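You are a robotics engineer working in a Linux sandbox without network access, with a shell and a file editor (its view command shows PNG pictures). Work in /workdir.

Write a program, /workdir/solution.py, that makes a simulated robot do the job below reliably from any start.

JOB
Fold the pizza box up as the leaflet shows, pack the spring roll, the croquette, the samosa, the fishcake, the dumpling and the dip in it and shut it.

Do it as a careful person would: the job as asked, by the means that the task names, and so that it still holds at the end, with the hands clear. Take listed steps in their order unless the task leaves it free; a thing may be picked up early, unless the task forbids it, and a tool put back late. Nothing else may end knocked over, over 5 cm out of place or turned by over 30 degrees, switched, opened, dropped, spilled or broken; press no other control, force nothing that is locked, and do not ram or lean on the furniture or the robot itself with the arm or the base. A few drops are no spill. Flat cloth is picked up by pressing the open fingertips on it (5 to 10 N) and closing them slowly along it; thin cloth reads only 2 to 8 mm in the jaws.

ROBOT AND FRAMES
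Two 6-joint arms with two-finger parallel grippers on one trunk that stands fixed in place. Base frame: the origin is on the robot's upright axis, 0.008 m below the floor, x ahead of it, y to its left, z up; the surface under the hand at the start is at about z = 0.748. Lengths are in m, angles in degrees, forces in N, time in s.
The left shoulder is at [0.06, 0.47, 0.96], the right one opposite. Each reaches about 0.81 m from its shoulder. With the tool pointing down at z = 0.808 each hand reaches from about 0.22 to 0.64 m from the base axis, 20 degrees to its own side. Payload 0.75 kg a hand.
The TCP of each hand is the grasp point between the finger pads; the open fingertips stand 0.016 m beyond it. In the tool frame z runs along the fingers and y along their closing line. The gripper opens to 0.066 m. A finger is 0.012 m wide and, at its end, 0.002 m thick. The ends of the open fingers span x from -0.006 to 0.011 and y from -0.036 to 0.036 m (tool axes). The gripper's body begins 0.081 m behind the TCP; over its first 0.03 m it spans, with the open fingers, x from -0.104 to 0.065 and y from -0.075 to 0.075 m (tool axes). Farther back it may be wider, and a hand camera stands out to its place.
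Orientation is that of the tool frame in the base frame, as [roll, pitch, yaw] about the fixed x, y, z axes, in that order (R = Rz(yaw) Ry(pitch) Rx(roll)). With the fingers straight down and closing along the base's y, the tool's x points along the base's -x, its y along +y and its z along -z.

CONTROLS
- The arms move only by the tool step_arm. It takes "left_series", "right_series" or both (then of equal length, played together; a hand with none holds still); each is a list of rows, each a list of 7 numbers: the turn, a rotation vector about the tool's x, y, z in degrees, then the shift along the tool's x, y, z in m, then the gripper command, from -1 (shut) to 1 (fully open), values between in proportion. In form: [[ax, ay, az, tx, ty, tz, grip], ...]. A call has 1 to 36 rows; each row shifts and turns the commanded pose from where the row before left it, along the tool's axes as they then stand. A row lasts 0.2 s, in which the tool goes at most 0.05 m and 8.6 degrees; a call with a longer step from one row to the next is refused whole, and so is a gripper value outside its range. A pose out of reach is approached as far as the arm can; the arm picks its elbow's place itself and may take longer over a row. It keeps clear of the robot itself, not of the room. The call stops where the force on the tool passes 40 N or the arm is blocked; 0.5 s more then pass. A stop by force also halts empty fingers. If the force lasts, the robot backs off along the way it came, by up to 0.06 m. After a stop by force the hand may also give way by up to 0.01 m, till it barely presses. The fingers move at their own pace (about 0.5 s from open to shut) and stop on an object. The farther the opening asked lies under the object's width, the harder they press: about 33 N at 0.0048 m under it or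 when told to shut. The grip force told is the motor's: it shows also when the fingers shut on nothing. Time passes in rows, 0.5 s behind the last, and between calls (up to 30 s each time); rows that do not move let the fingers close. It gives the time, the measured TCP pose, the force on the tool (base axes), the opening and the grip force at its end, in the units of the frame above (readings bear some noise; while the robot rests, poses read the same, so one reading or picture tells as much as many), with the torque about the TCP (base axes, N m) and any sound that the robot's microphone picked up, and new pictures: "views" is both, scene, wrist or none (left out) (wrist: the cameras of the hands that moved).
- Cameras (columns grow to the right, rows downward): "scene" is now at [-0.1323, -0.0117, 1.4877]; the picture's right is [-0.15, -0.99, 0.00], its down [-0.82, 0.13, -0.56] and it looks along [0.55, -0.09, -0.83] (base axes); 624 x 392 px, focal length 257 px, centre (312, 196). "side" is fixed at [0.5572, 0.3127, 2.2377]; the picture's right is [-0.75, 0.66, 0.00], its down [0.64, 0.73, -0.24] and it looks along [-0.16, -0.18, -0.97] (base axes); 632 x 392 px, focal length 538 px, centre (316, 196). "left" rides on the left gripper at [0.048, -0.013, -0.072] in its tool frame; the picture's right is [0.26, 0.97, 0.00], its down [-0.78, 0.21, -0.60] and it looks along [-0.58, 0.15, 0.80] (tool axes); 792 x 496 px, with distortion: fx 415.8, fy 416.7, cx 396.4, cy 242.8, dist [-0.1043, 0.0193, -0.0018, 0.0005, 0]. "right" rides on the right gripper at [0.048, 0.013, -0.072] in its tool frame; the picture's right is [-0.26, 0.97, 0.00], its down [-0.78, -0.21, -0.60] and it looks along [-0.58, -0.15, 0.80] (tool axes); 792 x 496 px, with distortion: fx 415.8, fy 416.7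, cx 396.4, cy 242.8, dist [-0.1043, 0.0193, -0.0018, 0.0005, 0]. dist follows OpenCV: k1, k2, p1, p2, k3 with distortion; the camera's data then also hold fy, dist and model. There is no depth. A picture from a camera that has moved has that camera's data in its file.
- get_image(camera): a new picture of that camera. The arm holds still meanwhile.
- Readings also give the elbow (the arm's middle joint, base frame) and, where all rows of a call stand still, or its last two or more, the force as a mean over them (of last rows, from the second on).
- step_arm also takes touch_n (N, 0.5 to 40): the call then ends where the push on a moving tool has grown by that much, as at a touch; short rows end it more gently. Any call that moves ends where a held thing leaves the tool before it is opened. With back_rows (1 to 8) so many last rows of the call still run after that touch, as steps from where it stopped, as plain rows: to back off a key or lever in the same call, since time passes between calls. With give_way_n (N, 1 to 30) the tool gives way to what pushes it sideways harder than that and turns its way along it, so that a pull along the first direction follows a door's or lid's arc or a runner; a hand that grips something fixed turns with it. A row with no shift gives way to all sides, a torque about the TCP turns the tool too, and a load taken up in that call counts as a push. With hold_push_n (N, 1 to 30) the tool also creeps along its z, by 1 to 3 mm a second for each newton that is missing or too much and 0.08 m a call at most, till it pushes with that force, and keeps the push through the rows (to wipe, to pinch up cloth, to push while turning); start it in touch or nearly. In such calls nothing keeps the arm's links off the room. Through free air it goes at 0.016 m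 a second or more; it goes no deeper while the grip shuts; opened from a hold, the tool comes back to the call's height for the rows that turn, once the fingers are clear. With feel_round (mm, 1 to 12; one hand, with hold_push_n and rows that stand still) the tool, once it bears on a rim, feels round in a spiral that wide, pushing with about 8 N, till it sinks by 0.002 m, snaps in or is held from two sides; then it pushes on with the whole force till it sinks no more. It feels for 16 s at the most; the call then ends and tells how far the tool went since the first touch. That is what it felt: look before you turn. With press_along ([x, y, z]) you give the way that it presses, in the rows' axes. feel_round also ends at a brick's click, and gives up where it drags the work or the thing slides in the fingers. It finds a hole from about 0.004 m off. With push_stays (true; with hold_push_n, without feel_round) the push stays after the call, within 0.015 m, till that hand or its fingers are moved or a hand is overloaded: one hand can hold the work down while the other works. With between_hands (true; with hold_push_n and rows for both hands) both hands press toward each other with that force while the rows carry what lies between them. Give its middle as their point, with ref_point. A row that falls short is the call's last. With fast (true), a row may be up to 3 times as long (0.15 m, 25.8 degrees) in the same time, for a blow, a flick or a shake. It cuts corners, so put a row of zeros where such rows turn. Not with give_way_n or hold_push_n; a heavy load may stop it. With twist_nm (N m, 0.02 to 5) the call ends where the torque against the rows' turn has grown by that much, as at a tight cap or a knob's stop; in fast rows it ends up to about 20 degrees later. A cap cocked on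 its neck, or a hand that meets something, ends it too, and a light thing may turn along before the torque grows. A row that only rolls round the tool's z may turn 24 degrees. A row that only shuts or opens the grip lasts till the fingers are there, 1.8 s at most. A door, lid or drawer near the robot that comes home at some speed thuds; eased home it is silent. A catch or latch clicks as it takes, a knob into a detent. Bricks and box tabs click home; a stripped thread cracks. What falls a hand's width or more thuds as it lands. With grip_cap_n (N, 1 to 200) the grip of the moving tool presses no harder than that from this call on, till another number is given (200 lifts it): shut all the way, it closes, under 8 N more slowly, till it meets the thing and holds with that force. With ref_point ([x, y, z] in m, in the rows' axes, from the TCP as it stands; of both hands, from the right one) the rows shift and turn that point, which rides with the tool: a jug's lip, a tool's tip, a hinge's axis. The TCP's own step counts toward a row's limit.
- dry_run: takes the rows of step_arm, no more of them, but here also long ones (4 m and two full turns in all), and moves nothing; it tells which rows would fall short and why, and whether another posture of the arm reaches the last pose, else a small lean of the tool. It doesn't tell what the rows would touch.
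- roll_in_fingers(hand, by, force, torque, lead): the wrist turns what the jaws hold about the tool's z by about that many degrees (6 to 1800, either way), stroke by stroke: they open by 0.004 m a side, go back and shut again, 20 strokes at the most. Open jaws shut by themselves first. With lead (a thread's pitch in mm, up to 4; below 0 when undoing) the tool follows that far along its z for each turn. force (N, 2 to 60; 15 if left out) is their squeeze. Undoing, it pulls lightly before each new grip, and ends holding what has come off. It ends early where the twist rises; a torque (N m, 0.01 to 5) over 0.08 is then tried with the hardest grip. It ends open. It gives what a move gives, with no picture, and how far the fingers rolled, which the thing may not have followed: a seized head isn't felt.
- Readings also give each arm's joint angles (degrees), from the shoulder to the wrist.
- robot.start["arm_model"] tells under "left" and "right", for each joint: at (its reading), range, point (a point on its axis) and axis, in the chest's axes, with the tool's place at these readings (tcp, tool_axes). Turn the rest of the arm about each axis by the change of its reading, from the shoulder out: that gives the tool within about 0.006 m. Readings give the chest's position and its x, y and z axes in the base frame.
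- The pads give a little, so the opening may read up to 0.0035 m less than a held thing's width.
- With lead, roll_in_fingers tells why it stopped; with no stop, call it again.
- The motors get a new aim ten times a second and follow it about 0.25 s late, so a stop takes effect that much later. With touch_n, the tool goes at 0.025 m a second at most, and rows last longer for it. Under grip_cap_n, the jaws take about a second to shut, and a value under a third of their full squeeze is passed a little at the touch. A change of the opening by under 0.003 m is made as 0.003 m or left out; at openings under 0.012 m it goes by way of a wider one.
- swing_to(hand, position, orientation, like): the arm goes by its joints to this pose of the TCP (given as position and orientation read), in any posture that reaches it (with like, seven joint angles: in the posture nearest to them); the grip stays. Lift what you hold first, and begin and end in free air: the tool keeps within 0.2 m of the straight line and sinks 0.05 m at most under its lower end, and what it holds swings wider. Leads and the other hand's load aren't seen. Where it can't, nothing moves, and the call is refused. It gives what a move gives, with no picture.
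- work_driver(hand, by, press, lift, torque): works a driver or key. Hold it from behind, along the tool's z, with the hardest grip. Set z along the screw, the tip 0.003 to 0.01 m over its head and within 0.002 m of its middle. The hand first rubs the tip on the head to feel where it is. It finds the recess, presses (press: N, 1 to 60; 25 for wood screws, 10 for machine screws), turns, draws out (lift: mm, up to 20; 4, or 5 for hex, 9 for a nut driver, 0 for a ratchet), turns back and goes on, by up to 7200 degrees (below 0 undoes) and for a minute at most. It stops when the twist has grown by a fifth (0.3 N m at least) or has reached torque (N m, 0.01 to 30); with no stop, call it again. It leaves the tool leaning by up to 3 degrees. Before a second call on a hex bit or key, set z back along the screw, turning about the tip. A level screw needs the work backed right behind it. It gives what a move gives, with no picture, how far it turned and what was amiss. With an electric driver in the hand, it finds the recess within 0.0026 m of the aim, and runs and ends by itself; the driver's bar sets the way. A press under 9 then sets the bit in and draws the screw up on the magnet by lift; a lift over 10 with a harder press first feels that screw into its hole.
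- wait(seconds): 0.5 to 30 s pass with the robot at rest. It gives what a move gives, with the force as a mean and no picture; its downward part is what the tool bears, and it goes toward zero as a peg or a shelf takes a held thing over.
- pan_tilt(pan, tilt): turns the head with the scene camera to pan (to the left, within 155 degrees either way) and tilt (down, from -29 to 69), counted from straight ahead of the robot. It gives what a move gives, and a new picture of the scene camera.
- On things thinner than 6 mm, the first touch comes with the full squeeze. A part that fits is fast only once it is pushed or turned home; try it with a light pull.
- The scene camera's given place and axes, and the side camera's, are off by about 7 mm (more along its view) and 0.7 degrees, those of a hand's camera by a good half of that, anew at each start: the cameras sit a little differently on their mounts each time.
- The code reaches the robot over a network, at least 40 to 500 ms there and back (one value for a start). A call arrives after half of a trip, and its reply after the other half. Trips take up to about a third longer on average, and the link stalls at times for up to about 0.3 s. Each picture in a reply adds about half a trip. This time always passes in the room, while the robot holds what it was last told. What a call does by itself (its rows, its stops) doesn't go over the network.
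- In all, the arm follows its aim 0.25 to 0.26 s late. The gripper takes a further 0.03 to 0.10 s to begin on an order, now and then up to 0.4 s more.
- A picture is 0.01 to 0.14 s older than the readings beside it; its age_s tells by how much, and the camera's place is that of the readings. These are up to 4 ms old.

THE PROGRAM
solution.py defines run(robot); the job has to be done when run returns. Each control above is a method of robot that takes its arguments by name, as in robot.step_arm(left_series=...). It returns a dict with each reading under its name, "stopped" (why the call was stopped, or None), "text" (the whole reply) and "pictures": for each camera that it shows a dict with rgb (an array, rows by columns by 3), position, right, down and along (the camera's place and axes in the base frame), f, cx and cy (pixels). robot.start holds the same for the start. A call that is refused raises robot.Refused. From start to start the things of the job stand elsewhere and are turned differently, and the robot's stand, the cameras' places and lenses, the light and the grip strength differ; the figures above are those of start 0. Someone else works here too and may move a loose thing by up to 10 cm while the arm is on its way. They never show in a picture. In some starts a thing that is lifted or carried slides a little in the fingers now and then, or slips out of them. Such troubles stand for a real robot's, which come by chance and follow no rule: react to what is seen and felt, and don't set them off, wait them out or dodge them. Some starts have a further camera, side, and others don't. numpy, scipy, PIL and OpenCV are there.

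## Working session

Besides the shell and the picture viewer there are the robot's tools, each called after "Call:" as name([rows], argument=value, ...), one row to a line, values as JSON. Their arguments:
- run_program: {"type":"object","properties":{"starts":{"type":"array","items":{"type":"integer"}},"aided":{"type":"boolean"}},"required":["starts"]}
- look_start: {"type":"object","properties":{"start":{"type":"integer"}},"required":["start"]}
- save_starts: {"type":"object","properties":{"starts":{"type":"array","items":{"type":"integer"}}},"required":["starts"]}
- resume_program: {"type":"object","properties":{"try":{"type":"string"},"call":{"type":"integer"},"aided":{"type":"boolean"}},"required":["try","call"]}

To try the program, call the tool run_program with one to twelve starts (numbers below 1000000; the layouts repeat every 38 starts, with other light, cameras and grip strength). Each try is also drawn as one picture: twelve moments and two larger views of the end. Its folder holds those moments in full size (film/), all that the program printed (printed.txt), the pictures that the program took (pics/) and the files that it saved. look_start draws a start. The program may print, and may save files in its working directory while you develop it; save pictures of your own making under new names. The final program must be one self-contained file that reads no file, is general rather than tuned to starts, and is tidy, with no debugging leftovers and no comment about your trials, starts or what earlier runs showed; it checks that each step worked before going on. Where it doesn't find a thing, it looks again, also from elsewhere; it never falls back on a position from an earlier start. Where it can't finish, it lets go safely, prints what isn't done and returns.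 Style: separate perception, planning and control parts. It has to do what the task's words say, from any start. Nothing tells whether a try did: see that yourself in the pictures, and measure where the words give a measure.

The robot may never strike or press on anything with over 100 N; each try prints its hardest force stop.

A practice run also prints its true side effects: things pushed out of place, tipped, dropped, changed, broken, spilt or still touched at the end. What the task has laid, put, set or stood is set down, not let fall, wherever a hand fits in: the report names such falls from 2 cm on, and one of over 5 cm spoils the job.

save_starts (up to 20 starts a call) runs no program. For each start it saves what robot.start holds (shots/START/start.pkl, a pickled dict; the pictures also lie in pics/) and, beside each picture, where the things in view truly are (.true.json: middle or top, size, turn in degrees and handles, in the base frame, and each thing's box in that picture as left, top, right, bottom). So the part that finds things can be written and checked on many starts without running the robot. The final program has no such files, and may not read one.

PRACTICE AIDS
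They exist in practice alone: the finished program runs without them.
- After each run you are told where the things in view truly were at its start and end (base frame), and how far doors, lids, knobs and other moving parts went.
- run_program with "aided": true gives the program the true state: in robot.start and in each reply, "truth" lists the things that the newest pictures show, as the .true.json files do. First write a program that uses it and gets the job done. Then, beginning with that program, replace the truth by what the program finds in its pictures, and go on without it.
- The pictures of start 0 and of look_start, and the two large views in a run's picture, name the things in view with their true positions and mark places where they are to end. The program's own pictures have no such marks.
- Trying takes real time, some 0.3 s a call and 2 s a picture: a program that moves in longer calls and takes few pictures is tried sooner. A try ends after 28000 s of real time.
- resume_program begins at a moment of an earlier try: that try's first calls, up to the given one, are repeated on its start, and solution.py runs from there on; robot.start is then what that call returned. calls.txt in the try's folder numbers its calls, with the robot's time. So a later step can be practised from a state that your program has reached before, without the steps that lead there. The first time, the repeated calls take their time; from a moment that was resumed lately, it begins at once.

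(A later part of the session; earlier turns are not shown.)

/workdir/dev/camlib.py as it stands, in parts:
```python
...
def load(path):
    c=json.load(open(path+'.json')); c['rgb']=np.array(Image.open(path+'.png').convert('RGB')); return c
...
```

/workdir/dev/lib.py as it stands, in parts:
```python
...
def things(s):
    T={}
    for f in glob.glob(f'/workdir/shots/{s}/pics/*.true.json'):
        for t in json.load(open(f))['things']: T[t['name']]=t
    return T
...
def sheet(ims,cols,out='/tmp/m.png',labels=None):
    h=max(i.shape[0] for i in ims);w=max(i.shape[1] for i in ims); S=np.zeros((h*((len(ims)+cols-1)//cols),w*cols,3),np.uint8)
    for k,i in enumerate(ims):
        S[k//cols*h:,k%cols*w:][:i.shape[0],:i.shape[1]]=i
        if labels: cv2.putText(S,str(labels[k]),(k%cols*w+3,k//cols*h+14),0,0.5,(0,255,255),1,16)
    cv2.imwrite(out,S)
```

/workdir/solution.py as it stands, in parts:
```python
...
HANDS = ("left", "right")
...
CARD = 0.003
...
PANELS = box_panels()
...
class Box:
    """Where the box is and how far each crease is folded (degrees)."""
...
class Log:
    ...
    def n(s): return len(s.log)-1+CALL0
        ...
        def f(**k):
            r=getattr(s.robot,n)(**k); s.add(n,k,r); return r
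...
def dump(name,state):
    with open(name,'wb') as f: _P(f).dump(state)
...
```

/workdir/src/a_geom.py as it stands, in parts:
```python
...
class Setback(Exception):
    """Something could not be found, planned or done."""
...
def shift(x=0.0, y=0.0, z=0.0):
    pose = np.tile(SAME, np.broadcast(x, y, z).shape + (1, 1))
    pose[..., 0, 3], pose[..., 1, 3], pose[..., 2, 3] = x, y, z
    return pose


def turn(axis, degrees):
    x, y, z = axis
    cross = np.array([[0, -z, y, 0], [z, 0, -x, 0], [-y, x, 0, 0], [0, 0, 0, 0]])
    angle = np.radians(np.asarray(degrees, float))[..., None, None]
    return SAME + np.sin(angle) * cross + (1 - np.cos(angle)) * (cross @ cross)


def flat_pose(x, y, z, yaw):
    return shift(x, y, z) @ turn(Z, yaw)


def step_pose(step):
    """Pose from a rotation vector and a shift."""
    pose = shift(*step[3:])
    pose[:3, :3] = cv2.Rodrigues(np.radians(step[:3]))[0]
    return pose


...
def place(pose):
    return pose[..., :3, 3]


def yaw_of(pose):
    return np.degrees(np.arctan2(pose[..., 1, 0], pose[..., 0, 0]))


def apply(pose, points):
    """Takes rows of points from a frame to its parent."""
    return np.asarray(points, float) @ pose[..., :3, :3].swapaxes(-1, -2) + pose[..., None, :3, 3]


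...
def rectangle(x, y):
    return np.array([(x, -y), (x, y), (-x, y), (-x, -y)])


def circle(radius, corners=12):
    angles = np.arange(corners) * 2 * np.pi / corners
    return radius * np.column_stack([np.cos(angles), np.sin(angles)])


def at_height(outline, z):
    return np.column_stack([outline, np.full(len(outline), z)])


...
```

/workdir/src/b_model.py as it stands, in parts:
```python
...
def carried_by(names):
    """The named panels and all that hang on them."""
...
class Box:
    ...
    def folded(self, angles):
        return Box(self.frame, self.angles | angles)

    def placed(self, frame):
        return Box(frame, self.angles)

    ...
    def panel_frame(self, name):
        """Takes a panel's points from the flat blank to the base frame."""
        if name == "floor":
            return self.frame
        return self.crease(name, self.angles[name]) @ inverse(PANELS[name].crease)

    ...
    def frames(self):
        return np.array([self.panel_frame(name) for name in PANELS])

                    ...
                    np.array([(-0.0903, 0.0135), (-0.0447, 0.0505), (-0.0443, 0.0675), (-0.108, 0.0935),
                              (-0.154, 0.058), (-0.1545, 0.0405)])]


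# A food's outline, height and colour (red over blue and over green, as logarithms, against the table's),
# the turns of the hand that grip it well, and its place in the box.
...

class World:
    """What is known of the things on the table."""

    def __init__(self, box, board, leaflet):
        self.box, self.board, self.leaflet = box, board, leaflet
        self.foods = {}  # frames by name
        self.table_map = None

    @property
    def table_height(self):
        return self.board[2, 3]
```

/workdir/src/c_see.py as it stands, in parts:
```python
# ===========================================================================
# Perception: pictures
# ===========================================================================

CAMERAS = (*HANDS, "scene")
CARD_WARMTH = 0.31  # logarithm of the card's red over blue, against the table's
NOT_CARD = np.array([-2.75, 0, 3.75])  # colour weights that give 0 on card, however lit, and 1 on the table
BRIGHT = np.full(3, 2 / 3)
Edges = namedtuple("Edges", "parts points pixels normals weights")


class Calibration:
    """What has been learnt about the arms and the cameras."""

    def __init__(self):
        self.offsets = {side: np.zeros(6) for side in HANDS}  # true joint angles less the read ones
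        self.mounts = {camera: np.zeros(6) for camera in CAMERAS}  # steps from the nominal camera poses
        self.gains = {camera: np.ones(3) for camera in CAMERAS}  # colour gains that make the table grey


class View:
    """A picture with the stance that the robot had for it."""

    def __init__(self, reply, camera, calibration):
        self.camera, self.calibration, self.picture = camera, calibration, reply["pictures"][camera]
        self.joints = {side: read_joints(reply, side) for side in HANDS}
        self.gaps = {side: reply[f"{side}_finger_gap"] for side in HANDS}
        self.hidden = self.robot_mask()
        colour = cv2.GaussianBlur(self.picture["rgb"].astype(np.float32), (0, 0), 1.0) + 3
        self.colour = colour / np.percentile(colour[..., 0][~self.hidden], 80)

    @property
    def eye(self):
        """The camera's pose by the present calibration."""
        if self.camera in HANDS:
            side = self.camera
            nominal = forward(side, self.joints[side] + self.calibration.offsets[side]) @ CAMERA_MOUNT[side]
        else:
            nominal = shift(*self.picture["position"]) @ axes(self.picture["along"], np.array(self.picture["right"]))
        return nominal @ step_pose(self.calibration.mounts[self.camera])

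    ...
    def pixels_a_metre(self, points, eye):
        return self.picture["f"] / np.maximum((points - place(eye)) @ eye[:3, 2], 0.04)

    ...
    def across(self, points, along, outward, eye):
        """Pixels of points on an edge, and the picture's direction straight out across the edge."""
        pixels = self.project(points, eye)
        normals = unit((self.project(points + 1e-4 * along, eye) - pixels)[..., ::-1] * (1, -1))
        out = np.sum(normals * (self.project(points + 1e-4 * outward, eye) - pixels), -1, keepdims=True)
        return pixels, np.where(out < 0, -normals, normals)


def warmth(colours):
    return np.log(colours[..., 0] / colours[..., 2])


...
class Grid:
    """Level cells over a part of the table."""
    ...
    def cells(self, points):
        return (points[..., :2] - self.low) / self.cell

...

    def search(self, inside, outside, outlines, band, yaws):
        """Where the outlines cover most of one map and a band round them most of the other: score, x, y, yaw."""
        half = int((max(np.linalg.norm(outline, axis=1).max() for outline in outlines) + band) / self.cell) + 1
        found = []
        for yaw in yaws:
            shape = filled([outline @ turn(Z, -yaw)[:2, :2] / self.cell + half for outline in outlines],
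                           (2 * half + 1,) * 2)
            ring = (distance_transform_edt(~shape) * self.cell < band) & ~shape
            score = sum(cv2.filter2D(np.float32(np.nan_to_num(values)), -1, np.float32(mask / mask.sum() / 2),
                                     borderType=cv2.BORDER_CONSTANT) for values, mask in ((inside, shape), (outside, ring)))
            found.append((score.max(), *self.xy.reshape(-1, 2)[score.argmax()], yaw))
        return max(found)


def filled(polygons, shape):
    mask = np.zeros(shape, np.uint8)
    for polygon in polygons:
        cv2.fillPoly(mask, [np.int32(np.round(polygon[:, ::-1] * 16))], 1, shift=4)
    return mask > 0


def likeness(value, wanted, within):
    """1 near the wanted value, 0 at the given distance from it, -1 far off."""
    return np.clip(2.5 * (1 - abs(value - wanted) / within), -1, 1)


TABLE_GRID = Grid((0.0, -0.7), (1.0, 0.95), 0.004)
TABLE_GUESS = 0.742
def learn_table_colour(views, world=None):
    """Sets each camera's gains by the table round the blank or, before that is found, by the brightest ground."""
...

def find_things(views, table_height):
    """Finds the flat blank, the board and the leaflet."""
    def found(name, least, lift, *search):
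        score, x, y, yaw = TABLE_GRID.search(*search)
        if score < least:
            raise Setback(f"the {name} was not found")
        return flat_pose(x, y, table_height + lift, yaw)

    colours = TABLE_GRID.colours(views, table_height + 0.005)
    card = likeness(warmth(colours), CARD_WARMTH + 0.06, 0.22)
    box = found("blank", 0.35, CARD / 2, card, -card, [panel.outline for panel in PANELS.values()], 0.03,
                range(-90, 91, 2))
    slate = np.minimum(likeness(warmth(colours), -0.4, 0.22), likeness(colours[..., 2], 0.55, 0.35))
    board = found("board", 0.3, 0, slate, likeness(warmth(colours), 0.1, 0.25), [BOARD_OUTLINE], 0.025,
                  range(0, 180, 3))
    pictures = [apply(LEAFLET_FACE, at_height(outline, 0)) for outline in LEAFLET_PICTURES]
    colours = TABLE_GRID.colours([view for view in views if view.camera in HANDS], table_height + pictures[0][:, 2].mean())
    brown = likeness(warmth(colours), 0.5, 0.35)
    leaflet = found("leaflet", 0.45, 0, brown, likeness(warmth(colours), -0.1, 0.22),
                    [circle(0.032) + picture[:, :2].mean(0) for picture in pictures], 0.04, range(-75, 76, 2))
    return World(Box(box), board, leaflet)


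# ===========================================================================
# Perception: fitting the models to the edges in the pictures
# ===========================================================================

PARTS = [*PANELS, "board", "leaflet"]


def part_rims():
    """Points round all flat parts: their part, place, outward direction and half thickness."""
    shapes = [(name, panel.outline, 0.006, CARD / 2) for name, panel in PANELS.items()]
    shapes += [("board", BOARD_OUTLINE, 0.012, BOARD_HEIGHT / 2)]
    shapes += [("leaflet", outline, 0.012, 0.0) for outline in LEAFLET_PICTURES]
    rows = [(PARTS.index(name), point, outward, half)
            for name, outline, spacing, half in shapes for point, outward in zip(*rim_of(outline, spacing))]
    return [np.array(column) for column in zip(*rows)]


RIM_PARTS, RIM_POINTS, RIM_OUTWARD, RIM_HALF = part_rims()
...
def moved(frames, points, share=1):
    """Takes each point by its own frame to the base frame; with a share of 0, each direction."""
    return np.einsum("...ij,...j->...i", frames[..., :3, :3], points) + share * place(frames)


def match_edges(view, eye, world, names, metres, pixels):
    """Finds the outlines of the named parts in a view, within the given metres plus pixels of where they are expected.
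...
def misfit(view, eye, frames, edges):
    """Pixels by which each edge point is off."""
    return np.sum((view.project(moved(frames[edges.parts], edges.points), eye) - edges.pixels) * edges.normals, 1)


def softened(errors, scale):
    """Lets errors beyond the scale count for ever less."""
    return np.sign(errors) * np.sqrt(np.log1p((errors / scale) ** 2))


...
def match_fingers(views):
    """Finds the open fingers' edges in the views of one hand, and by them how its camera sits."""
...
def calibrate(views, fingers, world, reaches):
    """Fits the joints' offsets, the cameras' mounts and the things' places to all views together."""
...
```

View /tmp/m.png

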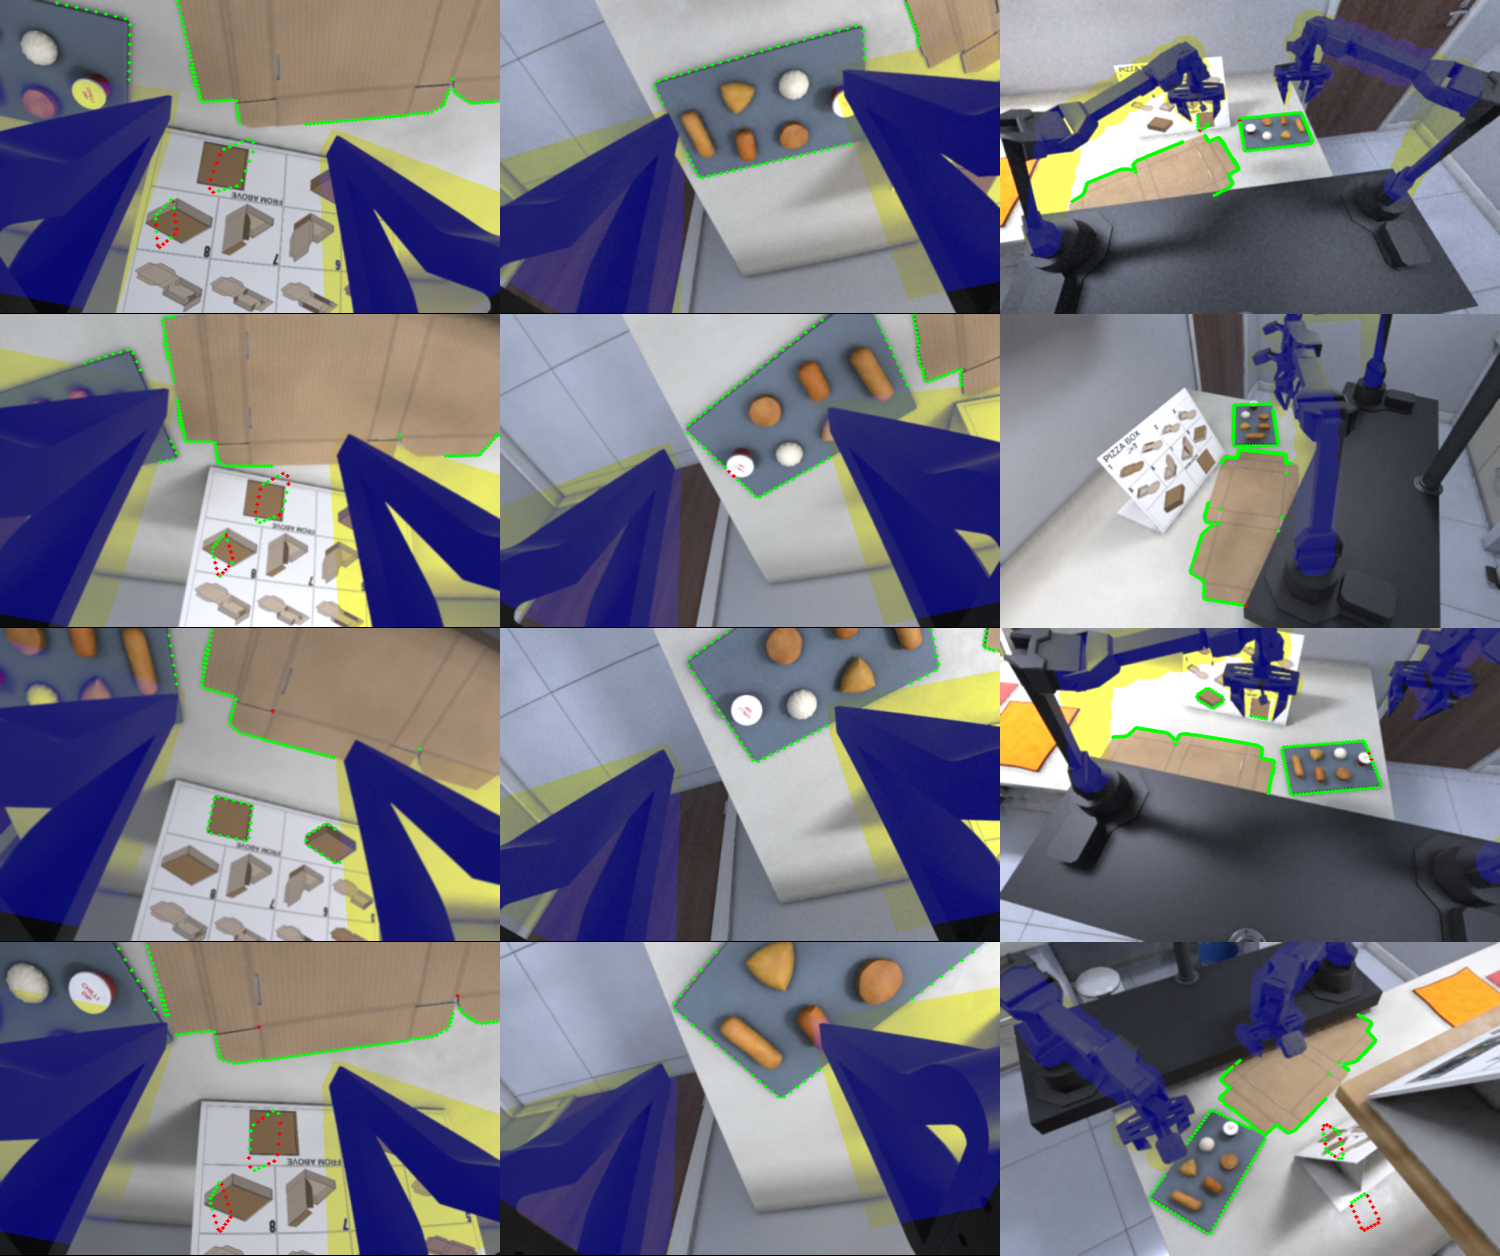

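```bash
cd /workdir; cat > dev/ed.py <<'E'
import sys,glob
def rep(old,new,count=1):
    hits=[f for f in glob.glob('/workdir/src/*.py') if old in open(f).read()]
    assert len(hits)==1,(old[:70],hits); s=open(hits[0]).read(); assert count==0 or s.count(old)==count,(old[:70],s.count(old)); open(hits[0],'w').write(s.replace(old,new))
def span(a,b,new):
    hits=[f for f in glob.glob('/workdir/src/*.py') if a in open(f).read()]
    assert len(hits)==1,(a,hits); s=open(hits[0]).read(); assert s.count(a)==1,a; i=s.index(a); j=s.index(b,i+len(a)) if b else len(s); open(hits[0],'w').write(s[:i]+new+s[j:])
E
python3 - <<'E'
exec(open('/workdir/dev/ed.py').read())
rep('''(-0.154, 0.058), (-0.1545, 0.0405)])]''','''(-0.154, 0.058), (-0.1545, 0.0405)]),
                    np.array([(0.153, 0.1265), (0.1875, 0.1515), (0.138, 0.1705), (0.1015, 0.1455)])]''')
rep('''        return np.array([self.panel_frame(name) for name in PANELS])''','''        return np.stack(np.broadcast_arrays(*[self.panel_frame(name) for name in PANELS]), -3)''')
span('    def search(self','def filled','''    def search(self, layers, band, yaws):
        """Where a pattern fits best: score, x, y and yaw.

        Each layer gives outlines, a map of what belongs inside them and one of what belongs in a band round them.
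        """
        size = max(np.linalg.norm(outline, axis=1).max() for outlines, _, _ in layers for outline in outlines)
        half = int((size + band) / self.cell) + 1
        found = []
        for yaw in yaws:
            score = 0
            for outlines, inside, outside in layers:
                shape = filled([outline @ turn(Z, -yaw)[:2, :2] / self.cell + half for outline in outlines],
                               (2 * half + 1,) * 2)
                ring = (distance_transform_edt(~shape) * self.cell < band) & ~shape
                for values, mask in (inside, shape), (outside, ring):
                    score += cv2.filter2D(np.float32(np.nan_to_num(values)), -1, np.float32(mask / mask.sum()),
                                          borderType=cv2.BORDER_CONSTANT) / (2 * len(layers))
            found.append((score.max(), *self.xy.reshape(-1, 2)[score.argmax()], yaw))
        return max(found)


''')
span('def find_things','# =====','''def find_things(views, table_height):
    """Finds the flat blank, the board and the leaflet."""
    def found(name, layers, yaws):
        score, x, y, yaw = TABLE_GRID.search(layers, 0.028, yaws)
        if score < 0.33:
            raise Setback(f"the {name} was not found")
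        return flat_pose(x, y, table_height, yaw)

    colours = TABLE_GRID.colours(views, table_height + 0.005)
    card = likeness(warmth(colours), CARD_WARMTH + 0.06, 0.22)
    box = found("blank", [([panel.outline for panel in PANELS.values()], card, -card)], range(-90, 91, 2))
    slate = np.minimum(likeness(warmth(colours), -0.4, 0.22), likeness(colours[..., 2], 0.55, 0.35))
    board = found("board", [([BOARD_OUTLINE], slate, likeness(warmth(colours), 0.1, 0.25))], range(0, 180, 3))
    layers = []
    for outline in LEAFLET_PICTURES:
        middle = apply(LEAFLET_FACE, at_height(outline, 0)).mean(0)
        warm = warmth(TABLE_GRID.colours([view for view in views if view.camera in HANDS], table_height + middle[2]))
        layers.append(([circle(0.03) + middle[:2]], likeness(warm, 0.5, 0.35), likeness(warm, -0.1, 0.22)))
    return World(Box(box @ shift(z=CARD / 2)), board, found("leaflet", layers, range(-60, 61, 2)))


def map_table(views, world):
    """For each cell, how far it lies within the table, and how far from the other things that lie there."""
    def depth_within(mask):
        return (distance_transform_edt(mask) - distance_transform_edt(~mask)) * TABLE_GRID.cell

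    def smoothed(mask):
        return cv2.medianBlur(np.uint8(mask), 7) > 0

    colours = TABLE_GRID.colours(views, world.table_height, [LEAFLET.at(world.leaflet)])
    outlines = [(world.box.frame, panel.outline) for panel in PANELS.values()]
    outlines += [(world.board, BOARD_OUTLINE), (world.leaflet, rectangle(0.12, 0.23) + (0.1, 0))]
    known = filled([TABLE_GRID.cells(apply(frame, at_height(outline, 0))) for frame, outline in outlines], colours.shape[:2])
    gaudy = smoothed((warmth(colours) > 0.6) | (colours[..., 0] > 1.3 * colours[..., 1])) & (depth_within(known) < -0.03)
    pieces, _ = label(smoothed(known | ((warmth(colours) > -0.09) & (colours[..., 0] > 0.45))) & ~gaudy)
    ground = pieces == pieces[tuple(TABLE_GRID.cells(place(world.box.frame)).astype(int))]
    before_edge = (np.cumsum(ground, 0) == 0) & ground.any(0)
    return np.array([depth_within(ground), depth_within((ground | before_edge) & ~gaudy)])


def find_foods(views, names, middle, reach, height):
    """Finds those of the foods that stand at the given height within reach of a place; their frames by name."""
    grid = Grid(middle[:2] - reach - 0.05, middle[:2] + reach + 0.05, 0.0015)
    taken, found = np.zeros(grid.xy.shape[:2], bool), {}
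    maps = {}
    for name in names:
        food = FOODS[name]
        colours = grid.colours(views, height + food.height * food.widest)
        warm, red = warmth(colours), np.log(colours[..., 0] / colours[..., 1])
        if food.tint[0] > CARD_WARMTH:
            kind = np.minimum(likeness(warm, 1.2, 0.62), likeness(red / np.maximum(warm, 0.1), 0.37, 0.2))
            hue = likeness(red / np.maximum(warm, 0.1), food.tint[1] / food.tint[0], 0.08)
        else:
            kind = np.minimum(likeness(warm, -0.02, 0.24), likeness(colours[..., 0], 1.4, 0.78))
            hue = likeness(warm, food.tint[0], 0.1)
        maps[name] = (np.minimum(kind, 0.75 + 0.25 * hue), -kind)
    while maps:
        (score, x, y, yaw), name = max(
            (grid.search([([FOODS[name].outline], np.where(taken, -1, inside), np.where(taken, 0.5, outside))], 0.007,
                         FOODS[name].yaws), name) for name, (inside, outside) in maps.items())
        if score < 0.4:
            break
        del maps[name]
        found[name] = flat_pose(x, y, height, yaw)
        taken |= filled([grid.cells(apply(found[name], at_height(1.1 * FOODS[name].outline, 0)))], taken.shape)
    return found


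''')
span('# A food\'s outline','class World','''# A food's outline and height, the share of its height where it is widest, its colour (red over blue and over green,
# as logarithms, against the table's), the yaws that it can be told in, the turns of the hand that grip it well,
# and its place in the box.
Food = namedtuple("Food", "outline height widest tint yaws grips slot")


def rounded_bar(length, width):
    ends = circle(width / 2) @ turn(Z, 15)[:2, :2] * (0.6, 1.035)
    return ends + np.sign(ends) * (length / 2 - 0.29 * width, 0)


FOODS = {
    "spring roll": Food(rounded_bar(0.085, 0.027), 0.024, 0.5, (0.8, 0.31), range(0, 180, 4), (0, 180), (-0.036, 0.057)),
    "croquette": Food(rounded_bar(0.056, 0.029), 0.026, 0.5, (1.0, 0.43), range(0, 180, 4), (0, 180), (0.049, 0.057)),
    "samosa": Food(circle(1, 6)[:, ::-1] * np.tile([[0.03], [0.021]], (3, 1)), 0.02, 0.4, (0.8, 0.24), range(0, 120, 4),
                   range(0, 360, 60), (-0.04, 0.008)),
    "fishcake": Food(circle(0.0245), 0.018, 0.5, (0.8, 0.34), [0], range(0, 360, 30), (0.04, 0.008)),
    "dumpling": Food(circle(0.0225), 0.026, 0.45, (0.04, 0.0), [0], range(0, 360, 30), (0.04, -0.047)),
    "dip": Food(circle(0.0225), 0.031, 1.0, (-0.12, 0.0), [0], range(0, 360, 30), (-0.04, -0.047)),
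}


''')
open('/workdir/src/c_see.py','a').write('''# ===========================================================================
# Perception: following the box as it is folded and moved
# ===========================================================================

def contrast(views, guesses, names, every):
    """For a stack of guessed boxes, how plainly the views show edges round the named panels."""
    chosen = np.flatnonzero(np.isin(RIM_PARTS, [PARTS.index(name) for name in names]))[::every]
    frames = guesses.frames[:, RIM_PARTS[chosen]]
    spots = moved(frames, RIM_POINTS[chosen])
    along, outward = [moved(frames, way, 0) for way in (np.cross(Z, RIM_OUTWARD[chosen]), RIM_OUTWARD[chosen])]
    total = 0
    for view in views:
        pixels, normals = view.across(spots, along, outward, view.eye)
        step = normals * (1 + 0.005 * view.pixels_a_metre(spots, view.eye))[..., None]
        inner, outer = view.colours(pixels - step), view.colours(pixels + step)
        edge = np.clip(np.maximum((outer - inner) @ NOT_CARD, abs((outer - inner) @ BRIGHT)), 0, 0.5)
        total += np.nansum(edge - np.clip(inner @ NOT_CARD - 0.4, 0, 0.5), -1)
    return total


def search_place(views, box, names, metres, degrees):
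    offsets = np.arange(-metres, metres + 0.001, 0.006)
    x, y = np.reshape(np.meshgrid(offsets, offsets), (2, -1))
    found = []
    for yaw in range(-degrees, degrees + 1, 2):
        frames = box.frame @ flat_pose(x, y, 0, yaw)
        scores = contrast(views, box.placed(frames), names, 4)
        found.append((scores.max(), frames[scores.argmax()]))
    return box.placed(max(found, key=lambda pair: pair[0])[1])


def search_angles(views, box, ranges):
    """Tries the angles in the ranges, crease by crease; the back wall and the lid are tried together."""
    chain = [name for name in ("back wall", "lid") if name in ranges]
    for group in [chain] * bool(chain) + [[name] for name in PANELS if name in ranges and name not in chain]:
        angles = np.array(list(product(*[np.arange(ranges[name][0], ranges[name][1] + 1, 2.0) for name in group])))
        scores = contrast(views, box.folded(dict(zip(group, angles.T))), carried_by(group), len(group))
        box = box.folded(dict(zip(group, angles[scores.argmax()])))
    return box


def fit_box(views, world, box, names):
    """Fits the box's place and the named creases to the edges in the views, as the first view's hand has it.

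    Gives the box, the share of its outline that was found, and for each crease the length of edge that bears it out.
    """
    play = np.array([0.25, 0.25, 0.25, 0.002, 0.002, 0.002])
    spread = np.r_[0.01, 0.01, 3, [8] * len(names), play * (1, 1, 1, 0.25, 0.25, 0.25), np.tile(play, len(views) - 1)]
    eyes = [view.eye for view in views]

    def unpack(x):
        angles = {name: box.angles[name] + change for name, change in zip(names, x[3:])}
        guess = box.placed(box.frame @ flat_pose(x[0], x[1], 0, x[2])).folded(angles)
        steps = x[3 + len(names):].reshape(-1, 6)
        return World(guess, world.board, world.leaflet), [eye @ step_pose(step) for eye, step in zip(eyes, steps)]

    def match(x, metres):
        guess, looks = unpack(x)
        matches = [match_edges(view, eye, guess, PANELS, metres, 2) for view, eye in zip(views, looks)]
        scales = [0.7 + metres / 4 * view.pixels_a_metre(moved(guess.box.frames[edges.parts], edges.points), eye)
                  for view, eye, edges in zip(views, looks, matches)]
        return matches, np.concatenate(scales), np.concatenate([edges.weights for edges in matches])

    def offsets(x):
        guess, looks = unpack(x)
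        return np.concatenate([misfit(view, eye, guess.box.frames, edges) for view, eye, edges in zip(views, looks, matches)])

    x = np.zeros(len(spread))
    for metres in 0.008, 0.005, 0.003:
        matches, scales, weights = match(x, metres)
        x = least_squares(lambda x: np.r_[softened(offsets(x), scales) * weights * 0.7, x / spread], x,
                          x_scale=spread, max_nfev=6).x
    parts = np.concatenate([edges.parts for edges in matches])
    votes = np.where((weights > 0) & (abs(offsets(x)) < 2.2 * scales), 1, -1)
    support = {name: 0.006 * votes[np.isin(parts, [PARTS.index(part) for part in carried_by([name])])].sum() for name in names}
    return unpack(x)[0].box, (votes > 0).sum() / (len(votes) + 15), support


def track_box(views, world, ranges):
    """The box as the views show it, the creases named in ranges being sought anew; raises if they leave it in doubt."""
    still = set(PANELS) - carried_by(ranges)
    for metres, degrees in (0.018, 6), (0.132, 40):
        guess = search_angles(views, search_place(views, world.box, still, metres, degrees), ranges)
        box, share, support = fit_box(views, world, guess, list(ranges))
        if share > 0.6:
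            break
    else:
        raise Setback("the box was not seen clearly")
    for name, length in support.items():
        if length < 0.04:
            raise Setback(f"the {name} was not seen clearly")
    return box


''')
E
cat > dev/worlds.py <<'E'
exec(open('/workdir/dev/lib.py').read())
from multiprocessing import Pool
def one(s):
    r=pickle.load(open(f'/workdir/shots/{s}/start.pkl','rb')); cal=Calibration(); V=[View(r,c,cal) for c in CAMERAS]; F={v.camera:match_fingers([v]) for v in V[:2]}; V=[View(r,c,cal) for c in CAMERAS]; learn_table_colour(V)
    try: w=find_things(V,TABLE_GUESS)
    except Setback as e: print(s,e); return None
    w=calibrate(V,F,w,(40,30,20,10,6)); learn_table_colour(V,w); T=things(s); b=T['pizza box']
    c2=Calibration(); c2.offsets=cal.offsets; v2=View(r|{'pictures':{'scene':r['pictures']['side']}},'scene',c2); learn_table_colour([v2]+[View(r,c,c2) for c in HANDS],w)
    w.table_map=map_table(V+[v2],w); f=find_foods([V[1]],FOODS,place(w.board),0.15,w.table_height+0.01); err=place(w.box.frame)-b['centre']
    e=[match_edges(v,v.eye,w,['leaflet'],0.002,3).weights for v in V[:2]]
    print(s,(err*1e3).round().astype(int),round(yaw_of(w.box.frame)-b['yaw']),'leaf',place(w.leaflet)[:2].round(2),round(yaw_of(w.leaflet)),np.concatenate(e).mean().round(1),' '.join(n[:2]+str(round(1e3*np.linalg.norm((place(F)-T[n]['centre'])[:2]))) for n,F in f.items() if n in T),flush=True)
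    return w.box.frame,w.board,w.leaflet,w.table_map
if __name__=='__main__':
    cv2.setNumThreads(1); R=Pool(2).map(one,range(38),1); pickle.dump(R,open('/workdir/dev/worlds.pkl','wb'))
    sheet([np.uint8(np.dstack([r[3][0]>0,r[3][1]>0,r[3][0]>0])[::-1,::-1][::2,::2]*200) for r in R if r],8,labels=[i for i,r in enumerate(R) if r])
E
OMP_NUM_THREADS=1 python3 dev/worlds.py 2>&1 | sed 's/  */ /g; s/\[ /[/g'
```

```text
0 [6 2 1] 0 leaf [0.55 0.18] 1 1.0 sa3 fi5 sp5 cr5 du6
1 [3 1 3] 0 leaf [0.53 0.27] 0 1.0 cr3 fi3 sp1 du3 di2
3 [4 -4 2] -1 leaf [0.72 0.22] -29 0.7 sa6 du1 cr5 sp7
2 [2 -1 2] 0 leaf [0.73 0.19] -26 0.7 fi4 du3
5 [6 0 2] 0 leaf [0.61 0.27] 2 1.0 cr5 sa4 fi5 du5 di2
4 [0 -2 2] -1 leaf [0.62 0.1 ] 0 1.0 sp4 fi2 cr3 du4 di6
7 [1 -1 2] -1 leaf [0.61 0.23] -9 0.9 cr1 sp1 fi2
6 the blank was not found
8 [8 1 4] 0 leaf [0.7 0.07] 14 1.0 cr7 sa4 sp8 fi7 du9 di4
9 [-1 -4 -1] 0 leaf [0.58 0.13] -21 0.8 sa8 sp4 cr3 du3 fi5
10 [-8 -2 1] 0 leaf [0.52 0.23] -1 1.0 sa13 fi11 di12 du10 cr86
11 [1 -4 0] -1 leaf [0.64 0.09] -7 1.0 fi1 du3
12 [-3 1 -1] 1 leaf [0.65 0.25] 12 0.9 sa7 cr4 fi1 di5
13 [-3 0 -2] 0 leaf [0.63 0.31] -23 0.8 fi3 sa11 cr7 sp9 di1 du3
14 [-5 1 2] 1 leaf [0.6 0.27] 0 1.0 sa7 fi5 cr5 du6 di8
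16 [-6 -6 0] 0 leaf [0.32 0.1 ] 31 0.2 sa9 sp3 cr4 di6 du6 fi5
15 [-4 -3 3] 1 leaf [0.65 0.26] -13 0.3 di2 fi2 sa3 du1
17 [-1 3 1] 0 leaf [0.65 0.2 ] -14 0.8 cr4 sa0 sp5 fi5 du5 di2
18 the leaflet was not found
19 [4 -6 1] 0 leaf [0.61 0.18] -1 1.0 sa9 fi8 cr8 di6 du7 sp9
20 [1 1 0] 0 leaf [0.58 0.35] -3 1.0 fi3 cr4 du3 di4
21 [-3 -4 1] 0 leaf [0.66 0.24] -16 0.8 fi2 di1
22 [1 -13 1] 0 leaf [0.62 0.26] -42 0.5 
23 [6 0 0] 0 leaf [0.7 0.2] 13 1.0 sp7 cr6 fi8 sa2 du7 di4
24 [7 -3 6] 0 leaf [0.66 0.23] -8 1.0 sa10 sp7 di6 du5 fi88
25 [0 -2 1] -1 leaf [0.54 0.12] 0 1.0 sa2 di3 cr88 du3
26 [2 4 -6] 0 leaf [0.66 0.16] 2 1.0 fi4 cr5 sa8 du5 di5
27 [-4 -2 1] 1 leaf [0.48 0.21] 32 0.6 sp1 fi1 sa5 cr2
28 [4 1 2] 0 leaf [0.68 0.17] 3 1.0 cr3 sa1 fi4 sp5
29 [7 0 0] 0 leaf [0.69 0.13] -2 1.0 sa13 cr8 sp8 fi8 di6 du6
30 [2 6 7] 0 leaf [0.61 0.26] -10 0.9 sa7 cr13 sp11 fi13 du12 di11
31 [1 0 -2] 0 leaf [0.58 0.1 ] -28 0.6 fi3 sp2 cr2 di3
32 [9 -5 5] -1 leaf [0.61 0.1 ] 12 1.0 cr7 sp7 fi8 du8 sa3 di3
33 [6 -1 4] -1 leaf [0.59 0.14] -11 1.0 cr4 fi3 sp3 di4
34 [1 0 1] 1 leaf [0.58 0.13] 8 1.0 fi3 sa11
35 [-13 -7 -3] 1 leaf [0.67 0.14] -28 0.7 sa8 sp2 cr2 du5
36 [9 -5 2] 0 leaf [0.58 0.1 ] -49 0.5 fi6 cr7 sa1 sp7 di3
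37 [-1 4 -2] 0 leaf [0.68 0.35] -33 0.7 sa5 sp2 cr3
```

View /tmp/m.png

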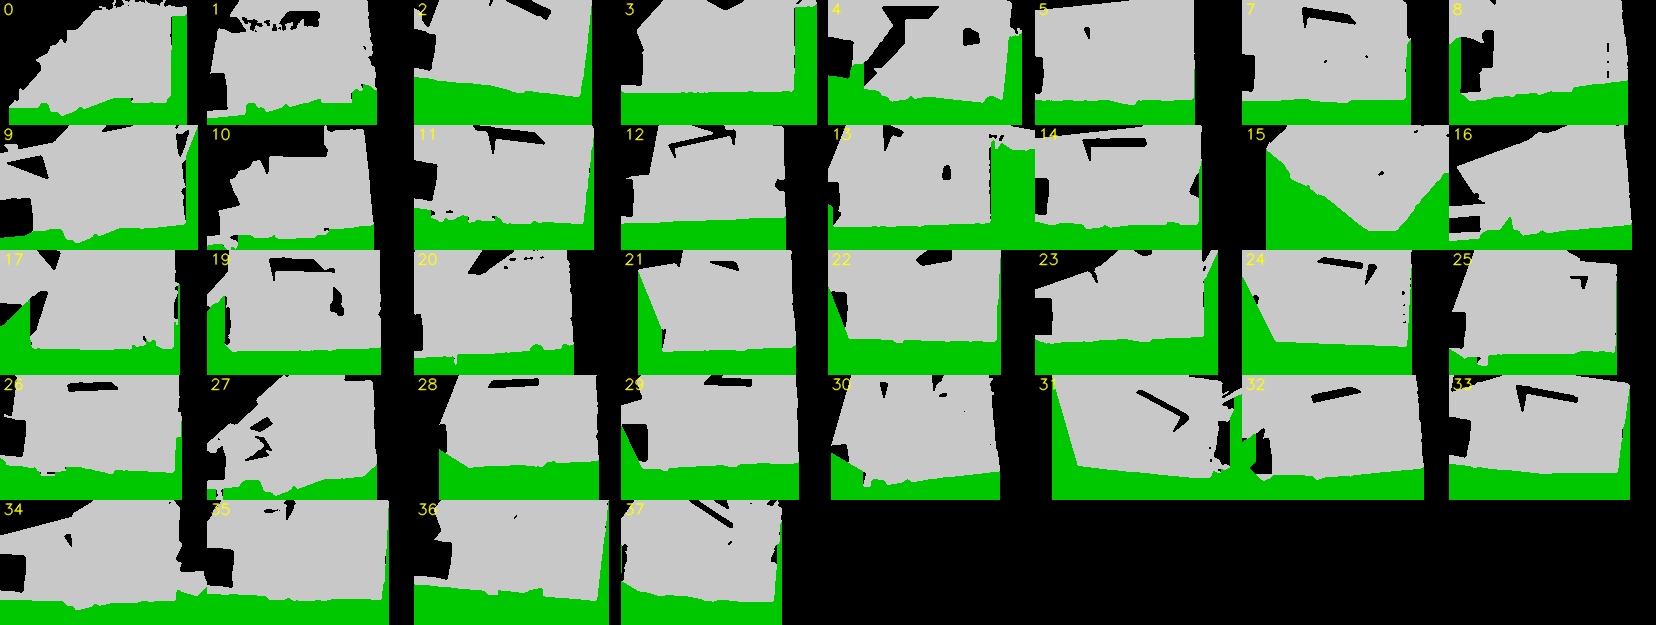

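```bash
cd /workdir; for r in 024 026 037; do echo == $r; cat runs/${r}_start8/out.txt | sed 's/  */ /g; s/\[ /[/g; s/ [a-z]*e=[0-9.-]*//g' | cut -c1-130 | head -14 | tail -$([ $r = 026 ] && echo 0 || echo 14); done; tail -8 runs/026_start8/out.txt | sed 's/  */ /g; s/\[ /[/g' | cut -c1-170
```

```text
== 024
[169] box [0.405, 0.14, 0.745] y-4.0 t0 rs=84.3
[187] l 40 [11 0 20] [1 0 2] F [-6 5 23] gap 55.2 f 5.2 0 ls=50.2 rs=84.2
[190] l free [-0. -0.5 0.2 0. 0.3 -0.5] [22 0 52] [1 1 2] F [4 -4 -2] gap 66.0 f 0.0 0 ls=21.4 rs=84.2
[203] l 40 [5 0 17] [1 -1 2] F [-6 6 24] gap 46.6 f 6.5 0 ls=75.2 rs=84.2
[206] l free [0.2 -0.3 0.2 0.1 0.1 -0.4] [19 0 52] [0 -1 -1] F [4 -4 -2] gap 66.0 f 0.1 0 ls=35.2
[219] l 8 [8 0 5] [0 0 1] F [-5 3 27] gap 49.4 f 0.0 0 ls=52.8 rs=84
[224] l grip [-9 0 7] [-2 1 2] F [-1 0 0] gap 2.4 f 16.7 1 ls=93.5 rs=83.7
[232] l grip [6 -40 0] [0 -1 5] F [-2 2 2] gap 12.0 f 3.5 0 ls=72.5 rs=83.7
[237] l regrip [30 -40 -8] [2 1 2] F [3 -3 0] gap 1.9 f 32.7 0 ls=73.4 rs=83.6
[238] l top [18 -40 26] [5 2 2] F [-10 6 9] gap 2.4 f 33.3 0 ls=139.4 rs=83.6
[242] l done box [0.439, 0.136, 0.745] y-2.0 t0 ls=81.7 rs=83.6 [70 -40 0] [-1 -1 0] F [-1 0 -4] gap 29.8 f 0.1 0 ls=81.7 rs=83.6
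[242] CHECKPOINT near box [0.439, 0.136, 0.745] y-2.0 t0 ls=81.7 rs=83.6
[254] l grip [-106 -143 32] [1 -2 2] F [0 -1 0] gap 1.9 f 20.5 0 ls=81.1 rs=83.6
[255] l top box [0.424, 0.148, 0.746] y6.0 t1 ls=89 rs=83.6 [-86 -67 33] [3 -2 3] F [5 -6 -2] gap 2.2 f 20.8 1 ls=89 rs=83.6
== 026
== 037
[621] box [0.396, 0.139, 0.745] y1.0 t0 ls=88.9 wt=84.6 iw=94.5 fw=89.5 rs=88.9
[632] level 1 -2.5 [-2.5 0.7 0.6 -2.1]
[637] l 35 4.9 [6 0 15] [6 -3 0] F [-2 8 20] gap 47.0 f 7.1 0 lf=44.9
[666] l 30 [0 308 114] [-1 1 -2] F [5 2 -3] gap 0.0 f 0.0 0 wt=85 fw=90.5 iw=94.2 lf=46.9 rs=89 ls=89
[669] l 90 [0 109 201] [-4 3 -4] F [-5 2 -1] gap 0.0 f 0.0 0 wt=85 fw=90.5 iw=94.2 rs=89 ls=89
[672] l 135 [0 2 159] [-2 2 -1] F [-5 4 0] gap 0.0 f 0.1 0 wt=85 fw=90.5 iw=94.2 rs=89 ls=89
[676] l [-1 426 147] [-4 -1 -4] F [-2 -4 1] gap 0.0 f 0.2 0 wt=85 fw=90.5 iw=94.2 lf=46.9 rs=89 ls=89
[676] CHECKPOINT up box [0.397, 0.132, 0.745] y1.0 t0 wt=85 fw=90.5 iw=94.2 lf=46.9 rs=89 ls=89
[678] [-99, -99]
[679] EXC [('main', 571), ('wing', 516), ('goto', 412)] TypeError("unsupported operand type(s) for -: 'NoneType' and 'float'")
[425] l 29 [10 0 16] [4 -2 1] F [3 -6 16] gap 53.5 f 6.9 0 iw=12.9 wt=40.2 lfe=73.4 rfe=74.9 ls=85.1 rs=84.4 rbe=75
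[429] l free [0.3 -0. 0.4 0.2 -0. -0.2] [18 0 52] [-1 -2 -5] F [-5 7 1] gap 66.0 f 0.1 0 wt=18.2 rfe=75 lfe=73.4 rs=84.4 ls=85.1
[442] l 40 [4 0 18] [5 -1 2] F [3 -7 13] gap 47.3 f 9.8 0 iw=14 wt=49.7 rfe=75.1 lfe=73.6 rs=84.4 ls=85.1 rbe=75.1
[445] l free [0.3 -0. -0.1 0.2 0.2 -0.2] [17 0 52] [0 -1 -2] F [-5 7 1] gap 66.0 f 0.0 0 wt=22 rfe=75.1 lfe=73.6 rs=84.4 ls=85
[447] CHECKPOINT lift box [0.379, 0.247, 0.745] y0.0 t0 wt=22 rfe=75.1 lfe=73.6 rs=84.4 ls=85
[456] edge [-0.065 -0.2108 0.0199] [56.0366 40.4801 96.9771 70.9479 21.8034 173.8617] [62.5378 54.8996 64.8484 37.1502 28.467 -144.6566]
[459] NOTE right hand out of reach, approached as far as the arm can row 5 (row 5: joint 6 at its end (1 is at the shoulder); short by 0.017 m and 1.0 degrees)
[459] EXC [('main', 527), ('front', 464), ('goto', 411), ('move', 311), ('follow', 294)] Setback('the right arm was held up: row 5 (row 5: joint 6 at its end (1 is at the
```

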